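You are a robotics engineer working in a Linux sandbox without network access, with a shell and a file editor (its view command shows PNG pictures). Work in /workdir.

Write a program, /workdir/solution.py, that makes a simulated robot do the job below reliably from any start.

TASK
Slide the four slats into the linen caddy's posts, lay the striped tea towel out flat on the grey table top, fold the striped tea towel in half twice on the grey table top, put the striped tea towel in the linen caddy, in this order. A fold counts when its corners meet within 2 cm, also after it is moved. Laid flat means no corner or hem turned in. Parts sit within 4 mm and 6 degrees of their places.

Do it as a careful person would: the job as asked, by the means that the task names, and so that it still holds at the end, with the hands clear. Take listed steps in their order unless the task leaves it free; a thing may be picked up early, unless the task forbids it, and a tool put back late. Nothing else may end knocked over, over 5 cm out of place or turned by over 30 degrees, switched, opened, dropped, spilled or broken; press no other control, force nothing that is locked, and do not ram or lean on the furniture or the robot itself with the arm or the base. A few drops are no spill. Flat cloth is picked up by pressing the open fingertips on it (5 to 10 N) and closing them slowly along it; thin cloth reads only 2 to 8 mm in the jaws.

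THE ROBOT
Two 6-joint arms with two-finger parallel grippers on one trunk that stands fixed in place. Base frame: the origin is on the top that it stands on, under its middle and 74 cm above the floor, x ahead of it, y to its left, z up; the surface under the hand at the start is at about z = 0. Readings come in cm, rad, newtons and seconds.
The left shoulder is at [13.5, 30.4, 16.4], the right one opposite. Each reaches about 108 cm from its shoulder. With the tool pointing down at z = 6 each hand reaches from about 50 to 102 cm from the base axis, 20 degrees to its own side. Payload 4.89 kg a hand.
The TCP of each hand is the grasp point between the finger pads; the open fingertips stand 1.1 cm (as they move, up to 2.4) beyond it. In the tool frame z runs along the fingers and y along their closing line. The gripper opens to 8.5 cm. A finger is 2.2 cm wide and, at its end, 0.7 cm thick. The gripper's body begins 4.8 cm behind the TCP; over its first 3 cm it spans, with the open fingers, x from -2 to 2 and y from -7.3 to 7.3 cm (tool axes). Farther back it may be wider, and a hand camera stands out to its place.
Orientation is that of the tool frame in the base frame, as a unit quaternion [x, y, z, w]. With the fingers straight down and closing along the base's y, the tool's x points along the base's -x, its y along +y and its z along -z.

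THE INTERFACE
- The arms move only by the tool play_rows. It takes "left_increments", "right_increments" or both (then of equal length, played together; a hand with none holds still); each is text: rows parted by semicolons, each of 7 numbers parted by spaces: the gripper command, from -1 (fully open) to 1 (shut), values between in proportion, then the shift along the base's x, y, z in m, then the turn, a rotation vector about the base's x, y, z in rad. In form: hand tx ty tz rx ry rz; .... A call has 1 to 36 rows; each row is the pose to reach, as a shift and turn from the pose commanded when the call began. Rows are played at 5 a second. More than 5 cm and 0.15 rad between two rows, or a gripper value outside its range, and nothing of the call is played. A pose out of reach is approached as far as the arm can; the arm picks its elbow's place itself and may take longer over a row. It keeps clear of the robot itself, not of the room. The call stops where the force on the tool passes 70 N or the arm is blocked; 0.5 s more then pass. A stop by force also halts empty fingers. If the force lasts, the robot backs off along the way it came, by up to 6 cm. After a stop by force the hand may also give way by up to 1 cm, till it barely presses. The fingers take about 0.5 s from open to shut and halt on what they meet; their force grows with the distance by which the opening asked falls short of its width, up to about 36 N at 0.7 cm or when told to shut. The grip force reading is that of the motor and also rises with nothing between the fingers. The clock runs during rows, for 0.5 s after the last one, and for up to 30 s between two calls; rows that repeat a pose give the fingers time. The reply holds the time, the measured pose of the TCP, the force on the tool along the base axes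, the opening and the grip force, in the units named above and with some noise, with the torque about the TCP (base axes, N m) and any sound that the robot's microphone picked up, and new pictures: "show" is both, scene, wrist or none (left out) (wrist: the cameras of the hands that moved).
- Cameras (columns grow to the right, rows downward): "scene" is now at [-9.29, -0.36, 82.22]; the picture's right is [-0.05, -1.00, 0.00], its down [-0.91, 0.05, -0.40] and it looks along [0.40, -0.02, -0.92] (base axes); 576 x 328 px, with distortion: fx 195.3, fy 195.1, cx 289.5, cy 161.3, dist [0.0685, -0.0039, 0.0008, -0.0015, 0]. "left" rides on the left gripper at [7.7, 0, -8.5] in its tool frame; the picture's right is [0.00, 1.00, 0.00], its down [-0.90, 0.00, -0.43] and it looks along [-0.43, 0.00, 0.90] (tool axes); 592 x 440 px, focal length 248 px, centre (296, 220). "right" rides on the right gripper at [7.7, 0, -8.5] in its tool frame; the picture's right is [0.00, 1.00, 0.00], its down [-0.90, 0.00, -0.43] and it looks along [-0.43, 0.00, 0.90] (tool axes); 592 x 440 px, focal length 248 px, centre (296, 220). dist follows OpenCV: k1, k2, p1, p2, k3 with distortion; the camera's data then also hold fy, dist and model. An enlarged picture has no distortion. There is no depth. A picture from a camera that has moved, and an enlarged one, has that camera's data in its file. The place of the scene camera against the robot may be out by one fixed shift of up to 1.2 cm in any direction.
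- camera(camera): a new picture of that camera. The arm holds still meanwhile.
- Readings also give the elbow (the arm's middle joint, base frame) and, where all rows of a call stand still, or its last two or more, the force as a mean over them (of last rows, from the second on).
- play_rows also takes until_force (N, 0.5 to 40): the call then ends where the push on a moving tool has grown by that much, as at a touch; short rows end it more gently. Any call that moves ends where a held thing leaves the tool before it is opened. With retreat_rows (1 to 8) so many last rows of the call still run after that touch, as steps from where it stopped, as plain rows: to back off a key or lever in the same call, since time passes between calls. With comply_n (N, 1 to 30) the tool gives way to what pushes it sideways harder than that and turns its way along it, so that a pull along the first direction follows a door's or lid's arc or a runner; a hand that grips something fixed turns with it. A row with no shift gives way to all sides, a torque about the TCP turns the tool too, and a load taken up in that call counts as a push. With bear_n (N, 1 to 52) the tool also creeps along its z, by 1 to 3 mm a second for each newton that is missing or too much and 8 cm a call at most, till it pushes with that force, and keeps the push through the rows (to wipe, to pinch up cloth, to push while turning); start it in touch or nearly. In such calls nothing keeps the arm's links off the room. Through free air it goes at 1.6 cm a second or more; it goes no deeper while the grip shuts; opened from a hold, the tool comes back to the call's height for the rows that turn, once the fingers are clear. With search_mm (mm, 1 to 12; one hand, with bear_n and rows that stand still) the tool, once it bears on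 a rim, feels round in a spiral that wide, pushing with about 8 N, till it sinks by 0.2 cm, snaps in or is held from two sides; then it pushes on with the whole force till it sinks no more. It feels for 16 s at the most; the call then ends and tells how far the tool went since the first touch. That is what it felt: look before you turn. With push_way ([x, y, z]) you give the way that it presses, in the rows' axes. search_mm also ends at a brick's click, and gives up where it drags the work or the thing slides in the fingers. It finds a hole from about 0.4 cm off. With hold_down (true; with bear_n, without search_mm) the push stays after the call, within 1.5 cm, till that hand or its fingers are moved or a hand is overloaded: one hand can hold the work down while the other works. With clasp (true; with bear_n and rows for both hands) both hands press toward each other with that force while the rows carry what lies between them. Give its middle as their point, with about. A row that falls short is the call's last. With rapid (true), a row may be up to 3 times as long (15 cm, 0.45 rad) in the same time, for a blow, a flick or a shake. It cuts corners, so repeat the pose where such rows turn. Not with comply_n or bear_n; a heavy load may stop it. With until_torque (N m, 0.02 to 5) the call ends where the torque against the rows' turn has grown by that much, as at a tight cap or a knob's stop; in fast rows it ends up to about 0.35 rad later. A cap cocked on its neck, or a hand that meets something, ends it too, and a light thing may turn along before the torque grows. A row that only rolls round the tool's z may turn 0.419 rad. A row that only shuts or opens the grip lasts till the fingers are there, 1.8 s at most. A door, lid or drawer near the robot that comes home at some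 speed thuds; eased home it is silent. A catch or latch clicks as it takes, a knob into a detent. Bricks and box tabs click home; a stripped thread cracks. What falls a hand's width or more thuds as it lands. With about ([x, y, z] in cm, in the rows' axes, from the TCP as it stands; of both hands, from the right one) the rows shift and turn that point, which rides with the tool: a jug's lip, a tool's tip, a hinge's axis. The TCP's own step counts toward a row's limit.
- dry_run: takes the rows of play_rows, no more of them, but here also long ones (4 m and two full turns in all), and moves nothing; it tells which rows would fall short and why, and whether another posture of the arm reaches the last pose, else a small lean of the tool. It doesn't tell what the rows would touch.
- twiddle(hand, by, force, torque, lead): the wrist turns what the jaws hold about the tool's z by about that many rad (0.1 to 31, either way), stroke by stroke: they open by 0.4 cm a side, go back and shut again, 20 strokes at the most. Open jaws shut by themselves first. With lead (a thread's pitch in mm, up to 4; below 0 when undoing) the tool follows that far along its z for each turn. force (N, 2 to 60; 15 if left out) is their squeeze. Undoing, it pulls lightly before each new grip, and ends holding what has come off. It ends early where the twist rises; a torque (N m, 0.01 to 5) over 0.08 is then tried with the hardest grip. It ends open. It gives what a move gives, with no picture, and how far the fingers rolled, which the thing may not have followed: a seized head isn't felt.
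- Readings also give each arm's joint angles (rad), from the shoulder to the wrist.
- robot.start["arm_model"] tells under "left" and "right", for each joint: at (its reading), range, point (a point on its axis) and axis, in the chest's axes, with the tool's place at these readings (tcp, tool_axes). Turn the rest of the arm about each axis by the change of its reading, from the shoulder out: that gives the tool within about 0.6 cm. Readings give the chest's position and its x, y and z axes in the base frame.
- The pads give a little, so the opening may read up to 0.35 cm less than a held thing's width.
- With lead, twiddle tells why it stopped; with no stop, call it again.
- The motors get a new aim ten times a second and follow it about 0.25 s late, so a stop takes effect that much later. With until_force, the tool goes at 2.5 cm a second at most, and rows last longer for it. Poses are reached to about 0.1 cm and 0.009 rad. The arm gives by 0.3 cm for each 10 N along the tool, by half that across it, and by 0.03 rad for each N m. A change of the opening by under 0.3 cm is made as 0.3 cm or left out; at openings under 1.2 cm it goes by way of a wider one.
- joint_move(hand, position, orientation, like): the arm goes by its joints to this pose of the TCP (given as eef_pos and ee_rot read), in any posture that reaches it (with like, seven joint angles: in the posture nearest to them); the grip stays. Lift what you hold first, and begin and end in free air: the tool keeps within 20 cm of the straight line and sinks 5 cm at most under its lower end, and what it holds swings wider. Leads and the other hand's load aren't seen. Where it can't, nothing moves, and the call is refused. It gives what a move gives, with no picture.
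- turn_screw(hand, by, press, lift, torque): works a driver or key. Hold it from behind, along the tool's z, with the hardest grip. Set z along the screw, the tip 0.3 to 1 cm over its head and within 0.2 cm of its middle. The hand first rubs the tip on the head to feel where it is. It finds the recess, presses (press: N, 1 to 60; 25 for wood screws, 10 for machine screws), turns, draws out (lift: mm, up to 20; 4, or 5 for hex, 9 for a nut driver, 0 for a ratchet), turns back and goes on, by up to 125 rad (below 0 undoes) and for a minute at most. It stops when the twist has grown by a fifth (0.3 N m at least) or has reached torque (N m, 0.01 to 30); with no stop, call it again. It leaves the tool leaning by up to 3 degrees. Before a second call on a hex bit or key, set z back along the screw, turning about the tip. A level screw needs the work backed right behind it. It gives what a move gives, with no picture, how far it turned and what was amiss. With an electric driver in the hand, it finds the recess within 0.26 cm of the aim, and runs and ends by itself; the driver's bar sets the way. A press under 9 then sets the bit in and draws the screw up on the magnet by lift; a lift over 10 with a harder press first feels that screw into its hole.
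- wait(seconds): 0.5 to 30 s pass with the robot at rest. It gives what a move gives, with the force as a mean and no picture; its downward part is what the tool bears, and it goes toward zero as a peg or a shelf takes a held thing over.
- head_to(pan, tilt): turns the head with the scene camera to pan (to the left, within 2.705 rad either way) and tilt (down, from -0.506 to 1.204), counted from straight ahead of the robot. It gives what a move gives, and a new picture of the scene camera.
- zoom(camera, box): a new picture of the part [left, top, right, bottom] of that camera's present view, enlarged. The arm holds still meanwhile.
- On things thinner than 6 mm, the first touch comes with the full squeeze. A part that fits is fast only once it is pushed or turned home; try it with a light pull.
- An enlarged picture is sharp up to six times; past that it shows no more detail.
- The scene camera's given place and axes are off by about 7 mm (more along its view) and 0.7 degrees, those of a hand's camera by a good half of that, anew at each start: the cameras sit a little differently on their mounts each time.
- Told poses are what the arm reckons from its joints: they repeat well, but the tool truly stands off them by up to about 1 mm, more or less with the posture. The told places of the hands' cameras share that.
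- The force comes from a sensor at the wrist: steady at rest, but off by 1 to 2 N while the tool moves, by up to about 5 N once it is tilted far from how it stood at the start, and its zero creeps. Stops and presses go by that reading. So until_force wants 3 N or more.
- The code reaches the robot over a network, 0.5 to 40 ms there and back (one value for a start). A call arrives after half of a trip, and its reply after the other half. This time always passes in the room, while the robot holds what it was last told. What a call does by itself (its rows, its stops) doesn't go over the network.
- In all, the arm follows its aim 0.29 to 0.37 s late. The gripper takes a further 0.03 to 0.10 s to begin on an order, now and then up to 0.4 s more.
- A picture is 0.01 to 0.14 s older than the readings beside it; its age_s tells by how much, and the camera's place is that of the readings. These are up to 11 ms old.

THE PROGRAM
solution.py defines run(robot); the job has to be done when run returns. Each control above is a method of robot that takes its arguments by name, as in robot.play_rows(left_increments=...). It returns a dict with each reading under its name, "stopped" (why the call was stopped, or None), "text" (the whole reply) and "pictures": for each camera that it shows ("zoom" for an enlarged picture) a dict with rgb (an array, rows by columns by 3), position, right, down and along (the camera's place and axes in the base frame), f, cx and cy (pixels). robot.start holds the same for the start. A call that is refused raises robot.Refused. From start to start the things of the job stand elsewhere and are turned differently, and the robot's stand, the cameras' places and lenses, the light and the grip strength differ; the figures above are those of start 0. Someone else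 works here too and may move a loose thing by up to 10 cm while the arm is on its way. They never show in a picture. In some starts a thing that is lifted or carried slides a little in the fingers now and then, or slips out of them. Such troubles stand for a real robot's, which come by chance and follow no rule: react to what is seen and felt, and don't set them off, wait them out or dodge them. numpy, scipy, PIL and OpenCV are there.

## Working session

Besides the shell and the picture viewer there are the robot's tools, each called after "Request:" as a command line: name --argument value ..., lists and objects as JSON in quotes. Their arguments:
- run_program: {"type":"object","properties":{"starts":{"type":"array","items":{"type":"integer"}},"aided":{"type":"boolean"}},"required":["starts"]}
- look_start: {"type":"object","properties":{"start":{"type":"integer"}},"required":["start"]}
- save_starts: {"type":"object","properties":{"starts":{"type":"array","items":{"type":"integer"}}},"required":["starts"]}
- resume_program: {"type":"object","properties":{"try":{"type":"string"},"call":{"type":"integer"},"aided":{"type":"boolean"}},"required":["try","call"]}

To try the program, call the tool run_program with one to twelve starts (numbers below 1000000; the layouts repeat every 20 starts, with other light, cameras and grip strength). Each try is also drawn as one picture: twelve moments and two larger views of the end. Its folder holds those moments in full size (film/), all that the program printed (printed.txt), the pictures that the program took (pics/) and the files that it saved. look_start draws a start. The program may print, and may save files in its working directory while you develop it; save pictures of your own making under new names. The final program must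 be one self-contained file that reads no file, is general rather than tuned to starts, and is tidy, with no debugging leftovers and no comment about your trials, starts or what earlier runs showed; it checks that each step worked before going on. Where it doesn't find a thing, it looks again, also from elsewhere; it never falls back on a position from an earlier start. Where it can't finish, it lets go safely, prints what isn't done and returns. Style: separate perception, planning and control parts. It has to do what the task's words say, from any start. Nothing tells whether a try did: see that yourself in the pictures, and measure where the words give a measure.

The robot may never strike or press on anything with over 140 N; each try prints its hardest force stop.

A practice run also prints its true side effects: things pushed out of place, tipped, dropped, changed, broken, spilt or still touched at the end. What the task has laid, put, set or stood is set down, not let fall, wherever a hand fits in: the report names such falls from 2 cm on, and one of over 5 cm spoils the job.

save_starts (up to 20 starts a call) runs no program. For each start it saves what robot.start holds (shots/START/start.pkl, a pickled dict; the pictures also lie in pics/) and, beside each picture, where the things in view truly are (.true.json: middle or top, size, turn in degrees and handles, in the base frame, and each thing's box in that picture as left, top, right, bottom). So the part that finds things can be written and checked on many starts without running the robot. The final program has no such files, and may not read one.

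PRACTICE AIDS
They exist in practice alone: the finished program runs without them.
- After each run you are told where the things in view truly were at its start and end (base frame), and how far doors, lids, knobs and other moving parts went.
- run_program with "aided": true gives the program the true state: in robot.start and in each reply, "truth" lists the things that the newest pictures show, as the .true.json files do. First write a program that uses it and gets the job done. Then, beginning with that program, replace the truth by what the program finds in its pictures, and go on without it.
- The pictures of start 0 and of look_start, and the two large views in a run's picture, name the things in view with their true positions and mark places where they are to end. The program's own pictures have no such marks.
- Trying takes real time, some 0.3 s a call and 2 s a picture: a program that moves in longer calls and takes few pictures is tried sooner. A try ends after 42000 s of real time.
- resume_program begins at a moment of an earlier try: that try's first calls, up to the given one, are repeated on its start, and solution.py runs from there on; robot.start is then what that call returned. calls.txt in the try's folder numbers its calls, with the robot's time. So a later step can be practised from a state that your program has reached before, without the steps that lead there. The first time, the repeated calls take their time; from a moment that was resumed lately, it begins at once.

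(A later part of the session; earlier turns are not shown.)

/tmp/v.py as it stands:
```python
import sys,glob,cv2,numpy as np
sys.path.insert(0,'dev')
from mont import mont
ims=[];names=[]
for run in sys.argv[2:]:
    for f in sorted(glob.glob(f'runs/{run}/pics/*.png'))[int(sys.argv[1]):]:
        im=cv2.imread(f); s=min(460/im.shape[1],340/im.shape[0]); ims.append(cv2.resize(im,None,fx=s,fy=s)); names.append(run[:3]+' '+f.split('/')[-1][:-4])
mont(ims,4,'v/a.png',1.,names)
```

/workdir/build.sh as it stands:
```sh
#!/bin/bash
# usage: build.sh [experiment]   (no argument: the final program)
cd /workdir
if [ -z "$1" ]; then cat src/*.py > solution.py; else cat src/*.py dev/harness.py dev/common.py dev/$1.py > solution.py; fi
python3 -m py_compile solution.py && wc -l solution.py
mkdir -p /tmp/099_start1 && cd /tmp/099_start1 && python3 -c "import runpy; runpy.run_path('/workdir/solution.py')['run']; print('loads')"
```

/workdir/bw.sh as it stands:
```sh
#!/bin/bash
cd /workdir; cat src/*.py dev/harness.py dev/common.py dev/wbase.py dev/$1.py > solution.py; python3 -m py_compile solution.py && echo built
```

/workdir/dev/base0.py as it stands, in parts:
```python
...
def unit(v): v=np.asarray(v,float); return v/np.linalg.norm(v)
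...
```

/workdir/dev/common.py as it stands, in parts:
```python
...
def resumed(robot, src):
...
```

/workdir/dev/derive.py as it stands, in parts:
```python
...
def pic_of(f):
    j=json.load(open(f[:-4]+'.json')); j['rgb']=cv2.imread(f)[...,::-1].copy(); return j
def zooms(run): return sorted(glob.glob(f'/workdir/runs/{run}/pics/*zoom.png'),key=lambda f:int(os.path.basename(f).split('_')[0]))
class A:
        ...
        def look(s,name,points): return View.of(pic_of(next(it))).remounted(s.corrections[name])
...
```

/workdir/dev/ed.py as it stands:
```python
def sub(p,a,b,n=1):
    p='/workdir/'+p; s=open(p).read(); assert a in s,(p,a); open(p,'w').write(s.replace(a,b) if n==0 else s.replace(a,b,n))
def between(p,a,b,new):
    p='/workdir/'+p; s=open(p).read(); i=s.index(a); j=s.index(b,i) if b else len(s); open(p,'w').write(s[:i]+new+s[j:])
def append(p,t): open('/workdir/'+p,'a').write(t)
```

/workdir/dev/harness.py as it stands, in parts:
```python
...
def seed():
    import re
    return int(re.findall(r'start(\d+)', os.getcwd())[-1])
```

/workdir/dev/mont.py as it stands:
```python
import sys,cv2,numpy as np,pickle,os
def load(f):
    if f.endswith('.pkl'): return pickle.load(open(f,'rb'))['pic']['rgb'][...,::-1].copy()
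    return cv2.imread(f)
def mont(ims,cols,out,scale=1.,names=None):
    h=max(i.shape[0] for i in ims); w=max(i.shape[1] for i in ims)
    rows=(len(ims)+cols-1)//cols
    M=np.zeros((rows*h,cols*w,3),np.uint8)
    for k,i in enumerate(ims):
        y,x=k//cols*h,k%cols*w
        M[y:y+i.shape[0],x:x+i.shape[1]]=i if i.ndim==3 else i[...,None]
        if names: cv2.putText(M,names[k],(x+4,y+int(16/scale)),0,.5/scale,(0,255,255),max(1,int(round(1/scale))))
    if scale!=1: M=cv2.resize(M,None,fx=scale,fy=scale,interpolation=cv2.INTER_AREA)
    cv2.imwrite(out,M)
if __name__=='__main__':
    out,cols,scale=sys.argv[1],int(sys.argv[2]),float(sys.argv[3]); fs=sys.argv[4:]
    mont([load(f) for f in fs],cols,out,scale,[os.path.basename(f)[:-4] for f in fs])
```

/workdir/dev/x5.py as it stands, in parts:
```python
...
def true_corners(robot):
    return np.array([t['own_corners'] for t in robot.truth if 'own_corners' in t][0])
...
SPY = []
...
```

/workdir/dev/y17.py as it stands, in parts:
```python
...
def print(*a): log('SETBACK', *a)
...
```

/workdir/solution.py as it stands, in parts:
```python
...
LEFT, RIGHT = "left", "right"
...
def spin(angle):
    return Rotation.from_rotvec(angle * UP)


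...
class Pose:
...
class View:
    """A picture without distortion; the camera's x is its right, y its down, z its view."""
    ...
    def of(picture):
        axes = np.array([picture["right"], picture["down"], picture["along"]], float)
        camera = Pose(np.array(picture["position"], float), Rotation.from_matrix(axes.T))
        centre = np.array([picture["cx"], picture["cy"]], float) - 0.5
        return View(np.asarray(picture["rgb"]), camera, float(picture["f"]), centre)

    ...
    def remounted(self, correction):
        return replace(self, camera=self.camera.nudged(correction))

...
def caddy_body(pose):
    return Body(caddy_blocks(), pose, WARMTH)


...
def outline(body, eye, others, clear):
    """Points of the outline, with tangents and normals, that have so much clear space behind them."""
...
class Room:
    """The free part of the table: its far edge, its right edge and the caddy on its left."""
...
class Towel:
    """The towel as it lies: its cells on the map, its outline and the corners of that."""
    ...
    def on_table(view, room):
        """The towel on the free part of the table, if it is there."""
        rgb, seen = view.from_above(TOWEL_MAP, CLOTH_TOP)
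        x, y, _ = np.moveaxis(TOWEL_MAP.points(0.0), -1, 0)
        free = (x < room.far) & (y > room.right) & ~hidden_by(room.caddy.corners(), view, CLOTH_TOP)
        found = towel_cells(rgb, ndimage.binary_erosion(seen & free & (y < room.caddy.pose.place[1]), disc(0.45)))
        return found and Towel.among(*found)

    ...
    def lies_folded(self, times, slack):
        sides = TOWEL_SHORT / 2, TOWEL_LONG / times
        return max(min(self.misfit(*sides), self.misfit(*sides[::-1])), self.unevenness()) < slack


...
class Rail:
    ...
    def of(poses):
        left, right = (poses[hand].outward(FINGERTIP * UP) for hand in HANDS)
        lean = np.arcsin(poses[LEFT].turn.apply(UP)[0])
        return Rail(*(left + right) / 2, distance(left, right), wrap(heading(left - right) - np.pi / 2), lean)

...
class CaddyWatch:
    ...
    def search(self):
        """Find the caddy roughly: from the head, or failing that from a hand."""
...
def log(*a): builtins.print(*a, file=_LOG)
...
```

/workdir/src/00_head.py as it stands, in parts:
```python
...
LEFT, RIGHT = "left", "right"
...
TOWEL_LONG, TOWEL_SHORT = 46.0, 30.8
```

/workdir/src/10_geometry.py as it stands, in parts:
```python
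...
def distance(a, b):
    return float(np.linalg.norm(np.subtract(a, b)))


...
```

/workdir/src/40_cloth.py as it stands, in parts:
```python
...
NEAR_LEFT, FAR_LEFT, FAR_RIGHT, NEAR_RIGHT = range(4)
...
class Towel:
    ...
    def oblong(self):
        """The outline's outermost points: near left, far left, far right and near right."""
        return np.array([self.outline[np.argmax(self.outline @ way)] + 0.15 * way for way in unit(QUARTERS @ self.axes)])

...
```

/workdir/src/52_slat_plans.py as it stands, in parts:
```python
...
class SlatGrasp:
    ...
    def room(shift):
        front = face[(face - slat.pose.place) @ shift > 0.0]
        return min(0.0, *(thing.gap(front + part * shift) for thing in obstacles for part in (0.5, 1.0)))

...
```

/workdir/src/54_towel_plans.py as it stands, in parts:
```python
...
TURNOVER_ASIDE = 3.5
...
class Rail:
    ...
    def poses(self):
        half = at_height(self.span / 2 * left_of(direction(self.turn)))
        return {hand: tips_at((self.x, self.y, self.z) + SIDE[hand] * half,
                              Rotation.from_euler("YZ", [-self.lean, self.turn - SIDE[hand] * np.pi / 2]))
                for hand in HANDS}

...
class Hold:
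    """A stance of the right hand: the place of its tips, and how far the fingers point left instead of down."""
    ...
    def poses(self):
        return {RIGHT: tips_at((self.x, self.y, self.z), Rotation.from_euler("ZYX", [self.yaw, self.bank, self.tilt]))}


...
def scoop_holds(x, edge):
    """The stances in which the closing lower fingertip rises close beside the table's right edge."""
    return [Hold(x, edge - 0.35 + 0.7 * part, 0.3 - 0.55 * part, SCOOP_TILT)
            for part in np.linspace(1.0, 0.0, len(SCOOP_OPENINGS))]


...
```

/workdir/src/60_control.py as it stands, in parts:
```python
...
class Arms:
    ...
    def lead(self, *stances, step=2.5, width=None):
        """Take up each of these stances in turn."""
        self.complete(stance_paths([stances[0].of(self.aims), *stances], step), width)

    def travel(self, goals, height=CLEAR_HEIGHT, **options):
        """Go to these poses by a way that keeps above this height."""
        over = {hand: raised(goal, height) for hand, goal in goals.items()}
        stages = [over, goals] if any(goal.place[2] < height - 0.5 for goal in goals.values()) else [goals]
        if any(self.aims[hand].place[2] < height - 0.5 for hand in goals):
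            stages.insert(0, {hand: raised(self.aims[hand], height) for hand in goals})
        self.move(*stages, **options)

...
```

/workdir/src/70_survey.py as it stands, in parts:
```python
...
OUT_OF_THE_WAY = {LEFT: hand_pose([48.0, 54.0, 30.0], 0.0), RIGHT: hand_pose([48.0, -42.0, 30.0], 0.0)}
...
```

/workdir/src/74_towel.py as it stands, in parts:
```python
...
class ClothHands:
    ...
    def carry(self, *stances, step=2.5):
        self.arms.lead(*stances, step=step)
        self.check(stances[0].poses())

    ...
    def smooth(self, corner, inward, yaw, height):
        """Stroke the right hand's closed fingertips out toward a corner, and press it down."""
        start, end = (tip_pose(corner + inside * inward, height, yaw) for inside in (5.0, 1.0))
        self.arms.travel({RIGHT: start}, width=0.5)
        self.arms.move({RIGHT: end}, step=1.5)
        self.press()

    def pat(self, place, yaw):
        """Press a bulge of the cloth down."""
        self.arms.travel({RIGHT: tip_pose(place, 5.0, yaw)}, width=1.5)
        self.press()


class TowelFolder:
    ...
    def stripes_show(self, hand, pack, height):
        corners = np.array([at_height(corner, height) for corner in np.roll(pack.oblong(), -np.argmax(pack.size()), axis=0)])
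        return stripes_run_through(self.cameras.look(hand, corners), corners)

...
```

View /workdir/v/a.png

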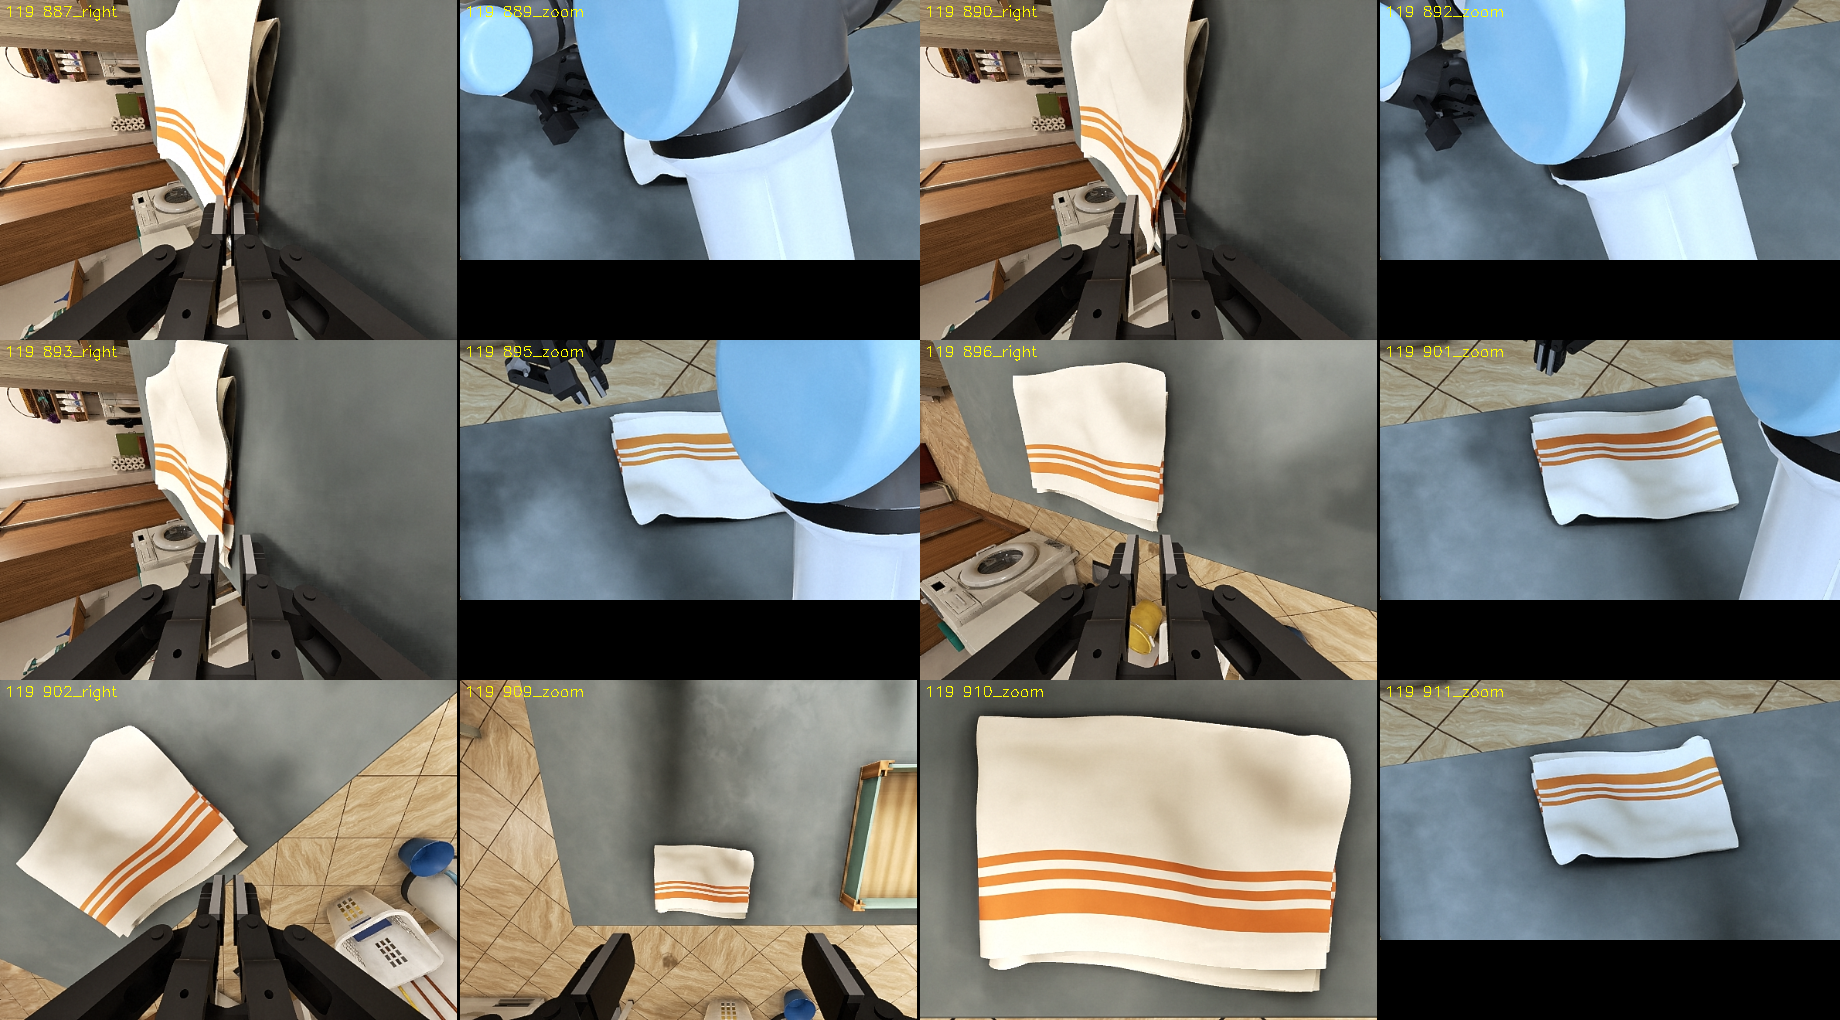

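```bash
cd /workdir; ./build.sh; cmp solution.py old/final_v2.py && echo same; cat > /tmp/w.py <<'E'
import sys,glob,re,pickle,os
sys.path.insert(0,'/workdir/dev')
from derive import *
def width(t,depth=5.0):
    across,along=(t.outline@t.axes.T).T
    return np.ptp(across[along>along.max()-depth])
def ctx(run):
    corr={};
    for l in open(f'/workdir/runs/{run}/log.txt'):
        w=l.split()
        if l.startswith('CORR'): corr[w[1]]=np.array(w[2:],float)
        if l.startswith('CADDY'): caddy=caddy_body(Pose(np.array(w[1:4],float),spin(float(w[4]))))
        m=re.search(r'find_room Room\(([-\d.]+), ([-\d.]+)',l)
        if m: fr=float(m.group(1)),float(m.group(2))
    return corr,Room(*fr,caddy)
if __name__=='__main__':
  for d in sorted(glob.glob('/workdir/runs/11[02345]_*')+glob.glob('/workdir/runs/11[789]_*')):
    run=os.path.basename(d)
    try: corr,room=ctx(run)
    except Exception as e: print(run,'no ctx'); continue
    if run.startswith('117'):
        z=zooms(run); ts=[Towel.on_table(View.of(pic_of(z[k])).remounted(corr[RIGHT]),room) for k in (-8,-5)]
        print(run,'w %.1f'%width(ts[1]),'strip %.1f'%width(ts[0]),'d %.1f'%(width(ts[1])-width(ts[0]))); continue
    strip=None
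    for f in sorted(glob.glob(d+'/snap_*.pkl'),key=lambda f:int(f.split('_')[-1][:-4])):
        r=pickle.load(open(f,'rb'))
        if r['cam']!=RIGHT or 'glance' not in r['who'] and 'overview' not in r['who']: continue
        c=[t['own_corners'] for t in r['truth'] or [] if 'own_corners' in t]
        if not c: continue
        c=np.array(c[0]); sp=np.linalg.norm(c[:,None]-c,axis=-1).max(); sx=np.ptp(c[:,0])
        if sp>6 and not (sx<3 and sp>40): continue
        t=Towel.on_table(View.of(r['pic']).remounted(corr[RIGHT]),room)
        if t is None: continue
        if sp>6: strip=width(t); continue
        if t.lies_folded(2,4): print(run,f[-7:-4],'w %.1f'%width(t),'d %.1f'%(width(t)-strip if strip else 9),'spread %.1f dx %.1f'%(sp,sx),'ok' if t.lies_folded(2,2.2) else 'REJ', '<<<<' if sp>1.9 else '')
E
timeout 500 python3 /tmp/w.py
```

```text
2111 solution.py
loads
same
110_start217 041 w 16.3 d 0.5 spread 1.3 dx 0.2 ok 
110_start217 049 w 16.7 d 0.9 spread 3.1 dx 1.6 ok <<<<
112_start237 544 w 15.6 d -0.7 spread 3.2 dx 2.8 ok <<<<
112_start238 422 w 16.3 d 0.1 spread 1.1 dx 0.3 ok 
112_start239 352 w 16.0 d 0.0 spread 1.2 dx 0.8 ok 
112_start240 256 w 16.1 d 0.0 spread 1.1 dx 0.5 ok 
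112_start241 251 w 16.2 d 0.1 spread 1.4 dx 0.6 ok 
112_start242 318 w 17.0 d 0.9 spread 1.3 dx 0.6 ok 
112_start243 277 w 17.3 d 1.2 spread 1.1 dx 0.7 ok 
112_start244 325 w 17.1 d 1.0 spread 1.1 dx 0.3 ok 
112_start245 354 w 17.0 d 1.2 spread 1.5 dx 0.8 ok 
112_start246 249 w 16.8 d 0.6 spread 1.0 dx 1.0 ok 
112_start247 347 w 16.8 d 0.7 spread 1.6 dx 0.4 ok 
112_start248 279 w 16.5 d 0.2 spread 1.2 dx 0.1 ok 
113_start217 048 w 17.2 d 1.3 spread 2.2 dx 1.2 ok <<<<
114_start249 162 w 16.6 d 0.3 spread 1.2 dx 0.6 ok 
114_start249 166 w 16.6 d 0.4 spread 1.2 dx 0.6 ok 
114_start249 344 w 17.9 d 1.9 spread 2.5 dx 2.5 REJ <<<<
114_start249 348 w 17.9 d 2.0 spread 2.5 dx 2.5 REJ <<<<
114_start249 474 w 16.4 d 0.3 spread 1.9 dx 0.2 ok <<<<
114_start250 148 w 16.6 d 0.4 spread 0.9 dx 0.6 ok 
114_start250 152 w 16.6 d 0.4 spread 0.9 dx 0.6 ok 
114_start251 210 w 17.0 d 0.6 spread 1.5 dx 0.4 ok 
114_start251 214 w 17.0 d 0.6 spread 1.5 dx 0.4 ok 
114_start253 154 w 16.6 d 0.5 spread 1.6 dx 1.0 REJ 
114_start253 158 w 16.6 d 0.5 spread 1.6 dx 1.0 REJ 
114_start255 154 w 16.4 d 0.2 spread 1.0 dx 0.6 ok 
114_start255 158 w 16.4 d 0.2 spread 1.0 dx 0.6 ok 
114_start255 313 w 16.5 d 0.6 spread 2.5 dx 2.3 ok <<<<
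114_start255 317 w 16.5 d 0.6 spread 2.5 dx 2.3 ok <<<<
114_start257 187 w 16.5 d 0.5 spread 1.3 dx 0.4 ok 
114_start257 191 w 16.5 d 0.5 spread 1.3 dx 0.4 ok 
114_start257 401 w 17.3 d 1.4 spread 1.1 dx 0.7 ok 
114_start258 242 w 16.6 d 0.7 spread 1.0 dx 0.5 ok 
114_start258 246 w 16.6 d 0.7 spread 1.0 dx 0.5 ok 
114_start259 152 w 16.6 d 0.4 spread 0.9 dx 0.8 ok 
114_start259 156 w 16.6 d 0.4 spread 0.9 dx 0.8 ok 
114_start259 375 w 17.0 d 0.8 spread 2.6 dx 1.7 ok <<<<
114_start259 379 w 17.0 d 0.8 spread 2.6 dx 1.7 ok <<<<
114_start260 183 w 16.8 d 0.8 spread 1.1 dx 0.4 ok 
114_start260 187 w 16.7 d 0.8 spread 1.1 dx 0.4 ok 
117_start312 w 17.9 strip 16.1 d 1.8
117_start313 w 16.4 strip 16.3 d 0.1
117_start314 w 16.2 strip 16.3 d -0.0
117_start315 w 16.6 strip 16.3 d 0.3
117_start316 w 17.5 strip 16.1 d 1.5
117_start317 w 16.8 strip 15.9 d 0.9
117_start318 w 16.4 strip 15.9 d 0.4
117_start319 w 16.4 strip 16.2 d 0.2
117_start320 w 16.7 strip 16.4 d 0.4
117_start321 w 16.3 strip 16.2 d 0.1
117_start322 w 16.3 strip 16.2 d 0.1
117_start323 w 17.3 strip 16.2 d 1.2
118_start312 032 w 16.8 d 9.0 spread 1.3 dx 0.5 ok 
119_start316 032 w 17.4 d 9.0 spread 3.0 dx 2.8 ok <<<<
```

```bash
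cd /workdir; cat > /tmp/sk.py <<'E'
import sys; sys.path.insert(0,'/tmp')
from w import *
def skew(t):
    c=t.oblong(); along=unit(c[FAR_LEFT]-c[FAR_RIGHT]+c[NEAR_LEFT]-c[NEAR_RIGHT]); return (c[NEAR_LEFT]-c[FAR_LEFT])@along,(c[NEAR_RIGHT]-c[FAR_RIGHT])@along
for s in range(312,324):
    run=f'117_start{s}'; corr,room=ctx(run); z=zooms(run)
    T=[Towel.on_table(View.of(pic_of(z[k])).remounted(corr[RIGHT]),room) for k in (-14,-9)]
    print(s,'flat',np.array(skew(T[0])),'strip',np.array(skew(T[1])),'sum %.1f'%sum(skew(T[1])))
for d in sorted(glob.glob('/workdir/runs/11[024]_*')):
    run=os.path.basename(d); corr,room=ctx(run); out=[]
    for f in sorted(glob.glob(d+'/snap_*.pkl'),key=lambda f:int(f.split('_')[-1][:-4])):
        r=pickle.load(open(f,'rb'))
        if r['cam']==RIGHT and 'fold_lengthwise' in r['who'] or r['cam']==RIGHT and 'wise/' in r['who']:
            t=Towel.on_table(View.of(r['pic']).remounted(corr[RIGHT]),room)
            if t and t.lies_folded(1,1.6): out.append('%s:%.1f'%(f[-7:-4],sum(skew(t))))
    print(run,*out)
E
timeout 500 python3 /tmp/sk.py
```

```text
312 flat [ 0.4 -0.3] strip [1.2 0.5] sum 1.7
313 flat [-0.5 -0.4] strip [1.2 0.1] sum 1.4
314 flat [-0.5 -0.7] strip [0.9 0.4] sum 1.3
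315 flat [-0.6 -1.1] strip [1.  0.2] sum 1.2
316 flat [-0.4 -0.8] strip [-0.6 -1.1] sum -1.7
317 flat [0.6 0.4] strip [1.2 0.8] sum 2.0
318 flat [0.4 0.3] strip [1.4 0.8] sum 2.2
319 flat [-0.5 -0.9] strip [0.9 0.4] sum 1.3
320 flat [-0.4 -0.9] strip [ 1.3 -0.2] sum 1.1
321 flat [-0.5 -1.2] strip [0.9 0.3] sum 1.2
322 flat [-0.5 -0.9] strip [0.9 0.2] sum 1.1
323 flat [ 0.2 -0.4] strip [1.  0.7] sum 1.7
110_start217
112_start237 503:-1.4
112_start238 382:1.2
112_start239 312:1.8
112_start240 216:1.0
112_start241 211:1.0
112_start242 278:1.6
112_start243 236:1.3
112_start244 285:1.8
112_start245 314:1.7
112_start246 209:0.9
112_start247 307:1.5
112_start248 239:1.1
114_start249 116:1.5 307:1.1 428:2.2
114_start250 111:1.2
114_start251 165:1.8
114_start252 142:1.5
114_start253 114:0.9
114_start254 113:1.2
114_start255 108:1.2 276:-2.2
114_start256
114_start257 141:1.7 355:2.0
114_start258 197:1.3
114_start259 115:1.3 329:1.5
114_start260 138:1.6
```

```bash
cd /workdir; cat > dev/wB.py <<'E'
def tr(tag):
    SPY[0].camera(camera=RIGHT); c = true_corners(SPY[0])
    print('TRUE', SPY[0].n, tag, c.tolist(), 'spread %.1f' % np.linalg.norm(c[:, None] - c, axis=-1).max())
def state(src):
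    return {int(l.split()[1]): np.array(ast.literal_eval(l.split(None, 2)[2])) for l in open('/workdir/runs/%s_start%d/log.txt' % (src, seed())) if l.startswith('OBLONG')}
def turn(robot, src, plan, dy=0.7, peeks=()):
    arms, cams, watch, f = resumed(robot, src); hands = f.hands; edge = f.room.right; arms.widths[RIGHT] = 0.0
    O = state(src); corners = O[-8]; slip = np.clip(O[-6][FAR_LEFT] - O[-7][FAR_LEFT], -2, 2)
    overhang = 2.0 + np.clip(distance(O[-9][1], O[-9][2]) - TOWEL_LONG, 0.4, 1.4)
    hold = scoop_holds(corners[FAR_RIGHT][0] - TURNOVER_ASIDE, edge)[-1]; arms.aims[RIGHT] = hold.poses()[RIGHT]
    corners, depth = corners + slip, hold.y - (edge - overhang) - 0.7 * slip[1]
    arms.travel({LEFT: OUT_OF_THE_WAY[LEFT]})
    laid = Hold(corners[FAR_LEFT][0] - TURNOVER_ASIDE + 0.2, corners[FAR_LEFT][1] - depth + dy, 1.6, -1.05)
    holds = plan(hold, laid); k = 0
    for p in list(peeks) + [len(holds) - 1]:
        hands.carry(*holds[k:p + 1], step=2.2); k = p + 1; tr(p)
    arms.lead(replace(laid, z=laid.z + 0.6), width=1.4)
    arms.lead(replace(laid, y=laid.y + depth + 2.0, z=laid.z + 0.6), step=1.0)
    arms.lead(replace(laid, y=laid.y + depth + 3.0, z=10.0, tilt=-0.5), step=4.0)
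    hands.smooth(corners[FAR_LEFT], unit([-1.0, -1.0]), -np.pi / 4, 1.2)
    hands.pat(corners[NEAR_LEFT] + [1.8, 2.0 - TOWEL_LONG / 2], -np.pi / 4)
    pack = f.look([RIGHT]); f.stripes_show(RIGHT, pack, 1.0); c = true_corners(SPY[0])
    print('RESULT', c.tolist(), 'spread %.1f' % np.linalg.norm(c[:, None] - c, axis=-1).max())
def go(robot):
    if N == 120: turn(robot, '117', turnover_holds, peeks=(2, 3, 4, 5, 6))
E
./bw.sh wB
```

```text
built
```

Request:
resume_program --try "117_start316" --call 812 --aided true

```text
start 316: the program ran to its end; ended at 1834 s after 32 calls; force stops 0; side effects: none; picture: runs/120_start316/film.png
truly, at the start (base frame, cm): linen caddy middle [45.5, 7.5, 3.2], turned 90.0 degrees; long green slat middle [46.4, 24.2, 3.3], turned 180.0 degrees; short green slat middle [46.4, 27.6, 3.3], turned 180.0 degrees; short green slat middle [46.4, 31.0, 3.3], turned 180.0 degrees; long green slat middle [46.5, 34.4, 3.3], turned 180.0 degrees; striped tea towel middle [44.3, -27.4, 2.1], its own corners [[32.4, -29.8, 0.1], [35.9, -20.3, 0.1], [41.0, -20.1, 0.1], [53.1, -34.0, 0.1]], 21% lying open; grey table top top [27.0, -11.0, 0.0], turned 90.0 degrees; linen caddy top [45.5, 7.5, 0.8], turned 90.0 degrees; slat rack middle [46.4, 29.3, 1.1], turned 90.0 degrees
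truly, at the end (base frame, cm): linen caddy middle [45.5, 7.5, 3.2], turned 90.0 degrees; long green slat middle [45.5, -3.5, 3.3], turned 180.0 degrees; short green slat middle [59.5, 7.5, 3.3], turned 90.0 degrees; short green slat middle [31.6, 7.6, 3.3], turned 90.0 degrees; long green slat middle [45.4, 18.4, 3.3], turned -180.0 degrees; striped tea towel middle [55.6, -36.5, 0.5], its own corners [[62.7, -26.5, 0.1], [62.8, -27.0, 0.3], [64.3, -25.6, 0.1], [65.1, -25.4, 0.9]], 29% lying open; grey table top top [27.0, -11.0, 0.0], turned 90.0 degrees; linen caddy top [45.5, 7.5, 0.8], turned 90.0 degrees; slat rack middle [46.4, 29.3, 1.1], turned 90.0 degrees
TRUE 7 2 [[62.5, -26.4, 0.1], [62.5, -27.0, 0.5], [53.3, -54.1, 14.6], [54.1, -55.6, 14.9]] spread 33.8
TRUE 9 3 [[62.5, -26.4, 0.1], [62.5, -27.0, 0.5], [51.7, -43.3, 15.0], [52.4, -44.1, 15.7]] spread 25.7
TRUE 11 4 [[62.5, -26.4, 0.1], [62.5, -27.0, 0.5], [52.7, -33.8, 9.6], [53.4, -34.3, 10.4]] spread 15.9
TRUE 13 5 [[62.5, -26.4, 0.1], [62.6, -27.0, 0.4], [57.9, -28.8, 4.8], [58.5, -29.5, 5.8]] spread 7.6
TRUE 15 6 [[62.6, -26.5, 0.1], [62.7, -27.0, 0.4], [62.0, -27.6, 2.8], [62.5, -28.5, 4.2]] spread 4.6
TRUE 17 7 [[62.6, -26.4, 0.1], [62.7, -27.0, 0.4], [62.0, -26.5, 1.6], [62.3, -27.2, 3.0]] spread 3.0
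RESULT [[62.7, -26.5, 0.1], [62.8, -27.0, 0.3], [64.3, -25.6, 0.1], [65.1, -25.4, 0.9]] spread 2.9
```

```bash
cd /workdir; ./build.sh; python3 /tmp/v.py 4 120_start316
```

```text
2111 solution.py
loads
```

View /workdir/v/a.png

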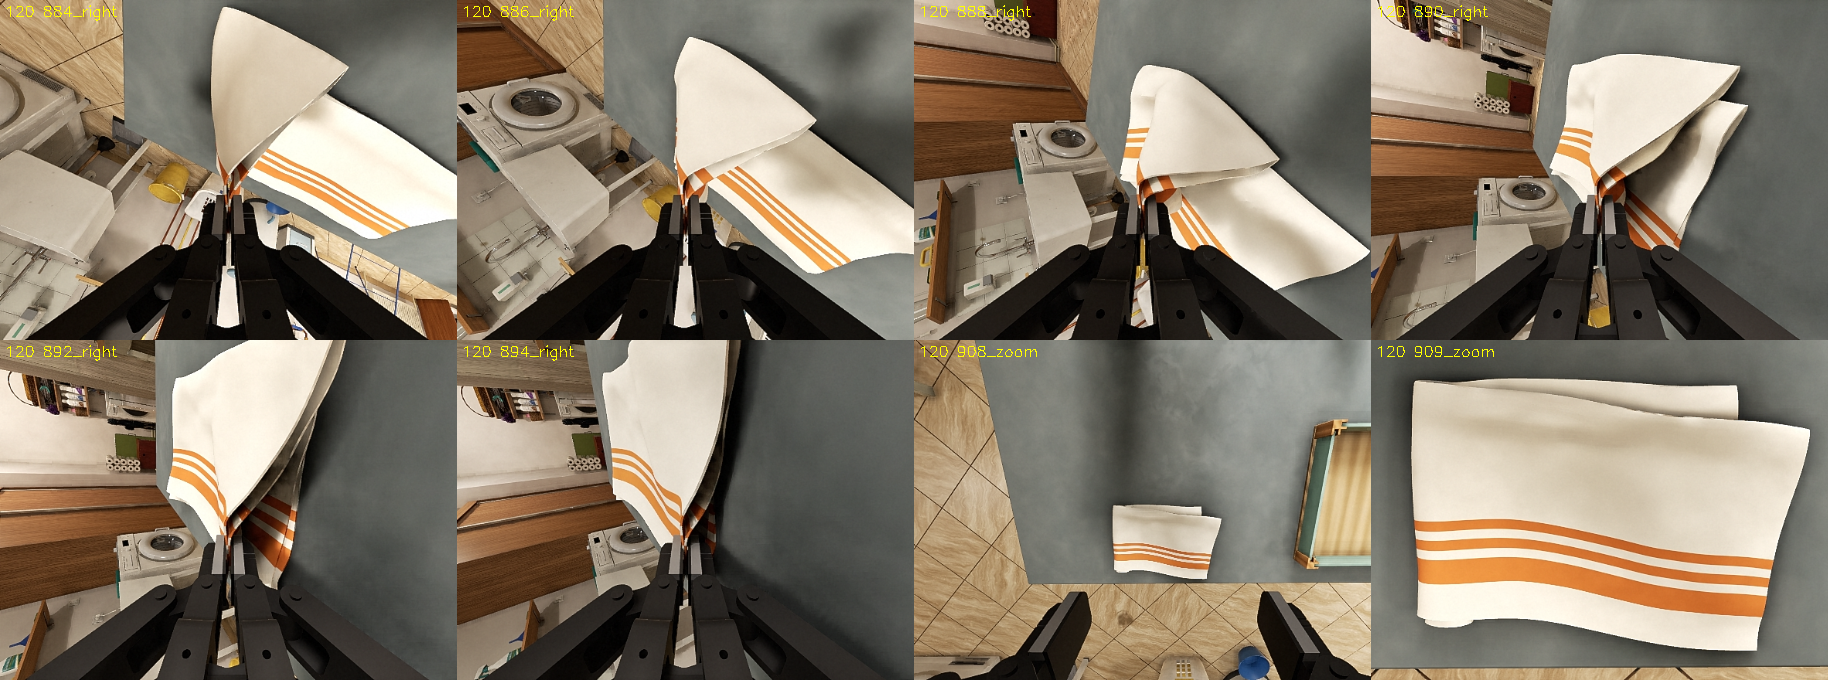

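```bash
cd /workdir; python3 - <<'E'
import sys; sys.path.insert(0,'dev')
from ed import *
f='dev/wB.py'
sub(f,"z=laid.z + 0.6), width=1.4)","z=laid.z + 0.6), width=1.4); tr('open')")
sub(f,"z=laid.z + 0.6), step=1.0)","z=laid.z + 0.6), step=1.0); tr('out')")
sub(f,"tilt=-0.5), step=4.0)","tilt=-0.5), step=4.0); tr('up')")
sub(f,"-np.pi / 4, 1.2)","-np.pi / 4, 1.2); tr('smoothed')")
sub(f,"N == 120","N == 121")
E
./bw.sh wB; grep -n "play_rows\|PIC" runs/120_start316/log.txt | head -0; grep "^#" runs/120_start316/log.txt | cut -c1-190 | sed -n 14,34p
```

```text
built
#14 t=1805.4 go/turn/carry/lead/complete | r [59.66, -27.25, 4.25] y0.1 F[0.6, 4.4, -2.5] T[-0.67, 0.11, -0.1] op0.23 
#15 PIC right go/turn/tr ([[62.6, -26.5, 0.1], [62.7, -27.0, 0.4], [62.0, -27.6, 2.8], [62.5, -28.5, 4.2]], 0.26, 4.4)
#16 t=1807.0 go/turn/carry/lead/complete | r [59.42, -25.95, 2.62] y0.1 F[0.9, 4.0, -2.4] T[-0.64, 0.1, -0.2] op0.23 
#17 PIC right go/turn/tr ([[62.6, -26.4, 0.1], [62.7, -27.0, 0.4], [62.0, -26.5, 1.6], [62.3, -27.2, 3.0]], 0.27, 3.0)
#18 t=1808.0 go/turn/lead/complete | r [59.43, -25.94, 3.22] y0.1 F[1.2, 4.6, -2.8] T[-0.73, 0.09, -0.24] op1.35 
#19 t=1810.3 go/turn/lead/complete | r [59.48, -21.76, 3.22] y0.1 F[0.8, 4.0, -2.9] T[-0.7, 0.07, -0.17] op1.35 
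#20 t=1812.6 go/turn/lead/complete | r [59.45, -21.7, 11.99] y0.2 F[0.6, 2.2, -1.9] T[-0.47, 0.09, -0.1] op1.35 
#21 t=1816.3 go/turn/smooth/travel/move/complete | r [59.22, -30.13, 3.45] y-44.7 F[-0.5, 0.7, -0.2] T[-0.12, -0.06, 0.02] op0.53 
#22 t=1817.8 go/turn/smooth/move/complete | r [61.96, -27.28, 3.43] y-44.7 F[-0.9, 0.0, -0.5] T[-0.07, -0.1, 0.0] op0.53 
#23 t=1819.3 go/turn/smooth/press/touch/push | r [62.06, -27.32, 2.9] y-44.7 F[-1.3, 0.6, 2.1] T[-0.13, -0.09, 0.01] op0.53 STOP stopped in row 5 (right hand): the force on the tool changed 
#24 t=1820.8 go/turn/smooth/press/move/complete | r [62.03, -27.31, 12.99] y-44.7 F[-0.6, 0.7, -0.4] T[-0.13, -0.08, -0.01] op0.53 
#25 t=1824.0 go/turn/pat/travel/move/complete | r [48.92, -48.2, 7.38] y-44.7 F[-0.8, 0.6, -0.2] T[-0.12, -0.12, 0.0] op1.52 
#26 t=1826.7 go/turn/pat/press/touch/push | r [48.96, -48.18, 4.43] y-44.7 F[-0.7, 0.7, 0.1] T[-0.12, -0.08, 0.01] op1.52 
#27 t=1828.8 go/turn/pat/press/touch/push | r [48.94, -48.18, 2.88] y-44.7 F[-0.6, 0.6, 2.0] T[-0.09, -0.02, 0.0] op1.52 STOP stopped in row 8 (right hand): the force on the tool changed by 
#28 t=1830.3 go/turn/pat/press/move/complete | r [48.91, -48.17, 12.94] y-44.7 F[-0.6, 1.0, -1.3] T[-0.16, -0.09, -0.01] op1.52 
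#29 t=1833.2 n/look/look/overview/glance/travel/move/complete | l [48.02, 53.96, 30.04] y0.1 F[-0.4, 0.2, 0.2] T[-0.03, -0.1, -0.02] op8.48 | r [46.11, -33.48, 44.48] y0.2 F[-0.4, 0.3, -0.4]
#30 t=1834.2 go/turn/look/look/overview/glance/rest | l [48.02, 53.95, 30.04] y0.1 F[-0.5, 0.3, 0.2] T[-0.04, -0.1, -0.01] op8.48 | r [46.11, -33.5, 44.48] y0.2 F[-0.5, 0.4, -0.4] T[-0.08, -
#31 PIC right go/turn/look/look/overview/glance/look ([[62.7, -26.5, 0.1], [62.8, -27.0, 0.3], [64.3, -25.6, 0.1], [65.1, -25.4, 0.9]], 0.29, 2.6)
#32 PIC right go/turn/stripes_show/look ([[62.7, -26.5, 0.1], [62.8, -27.0, 0.3], [64.3, -25.6, 0.1], [65.1, -25.4, 0.9]], 0.29, 2.6)
```

```bash
cd /workdir; tail -3 solution.py
```

```text
    print('RESULT', c.tolist(), 'spread %.1f' % np.linalg.norm(c[:, None] - c, axis=-1).max())
def go(robot):
    if N == 121: turn(robot, '117', turnover_holds, peeks=(2, 3, 4, 5, 6))
```

Request:
resume_program --try "117_start316" --call 812 --aided true

```text
start 316: the program ran to its end; ended at 1835 s after 36 calls; force stops 0; side effects: none; picture: runs/121_start316/film.png
truly, at the start (base frame, cm): linen caddy middle [45.5, 7.5, 3.2], turned 90.0 degrees; long green slat middle [46.4, 24.2, 3.3], turned 180.0 degrees; short green slat middle [46.4, 27.6, 3.3], turned 180.0 degrees; short green slat middle [46.4, 31.0, 3.3], turned 180.0 degrees; long green slat middle [46.5, 34.4, 3.3], turned 180.0 degrees; striped tea towel middle [44.3, -27.4, 2.1], its own corners [[32.4, -29.8, 0.1], [35.9, -20.3, 0.1], [41.0, -20.1, 0.1], [53.1, -34.0, 0.1]], 21% lying open; grey table top top [27.0, -11.0, 0.0], turned 90.0 degrees; linen caddy top [45.5, 7.5, 0.8], turned 90.0 degrees; slat rack middle [46.4, 29.3, 1.1], turned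 90.0 degrees
truly, at the end (base frame, cm): linen caddy middle [45.5, 7.5, 3.2], turned 90.0 degrees; long green slat middle [45.5, -3.5, 3.3], turned 180.0 degrees; short green slat middle [59.5, 7.5, 3.3], turned 90.0 degrees; short green slat middle [31.6, 7.6, 3.3], turned 90.0 degrees; long green slat middle [45.4, 18.4, 3.3], turned -180.0 degrees; striped tea towel middle [55.9, -36.4, 0.5], its own corners [[65.2, -26.8, 0.1], [65.1, -27.2, 0.4], [62.9, -25.5, 0.2], [63.9, -25.5, 1.8]], 27% lying open; grey table top top [27.0, -11.0, 0.0], turned 90.0 degrees; linen caddy top [45.5, 7.5, 0.8], turned 90.0 degrees; slat rack middle [46.4, 29.3, 1.1], turned 90.0 degrees
TRUE 7 2 [[62.5, -26.4, 0.1], [62.5, -27.0, 0.5], [53.3, -54.1, 14.6], [54.2, -55.5, 14.9]] spread 33.7
TRUE 9 3 [[62.5, -26.4, 0.1], [62.5, -27.0, 0.5], [51.8, -43.3, 15.0], [52.5, -44.1, 15.7]] spread 25.6
TRUE 11 4 [[62.5, -26.4, 0.1], [62.5, -27.0, 0.5], [52.7, -33.8, 9.6], [53.4, -34.2, 10.5]] spread 15.9
TRUE 13 5 [[62.5, -26.4, 0.1], [62.6, -27.0, 0.5], [58.0, -28.9, 4.9], [58.5, -29.5, 5.8]] spread 7.6
TRUE 15 6 [[64.7, -26.9, 0.1], [64.8, -27.4, 0.4], [61.9, -27.6, 2.7], [62.5, -28.5, 4.2]] spread 4.9
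TRUE 17 7 [[64.8, -26.9, 0.1], [64.8, -27.4, 0.4], [62.0, -26.5, 1.7], [62.6, -26.9, 2.5]] spread 3.3
TRUE 19 open [[64.8, -26.9, 0.1], [64.8, -27.4, 0.4], [61.9, -26.5, 1.7], [62.4, -26.9, 2.8]] spread 3.6
TRUE 21 out [[64.8, -26.9, 0.1], [64.8, -27.5, 0.4], [61.9, -26.4, 0.4], [62.5, -26.6, 1.5]] spread 3.1
TRUE 23 up [[64.8, -26.9, 0.1], [64.8, -27.5, 0.4], [61.9, -26.4, 0.4], [62.5, -26.6, 1.5]] spread 3.1
TRUE 28 smoothed [[65.2, -26.8, 0.1], [65.1, -27.2, 0.4], [63.0, -25.5, 0.2], [63.9, -25.4, 1.8]] spread 2.7
RESULT [[65.2, -26.8, 0.1], [65.1, -27.2, 0.4], [62.9, -25.5, 0.2], [63.9, -25.5, 1.8]] spread 2.8
```

```bash
cd /workdir; ./build.sh; python3 /tmp/v.py 8 121_start316
```

```text
2111 solution.py
loads
```

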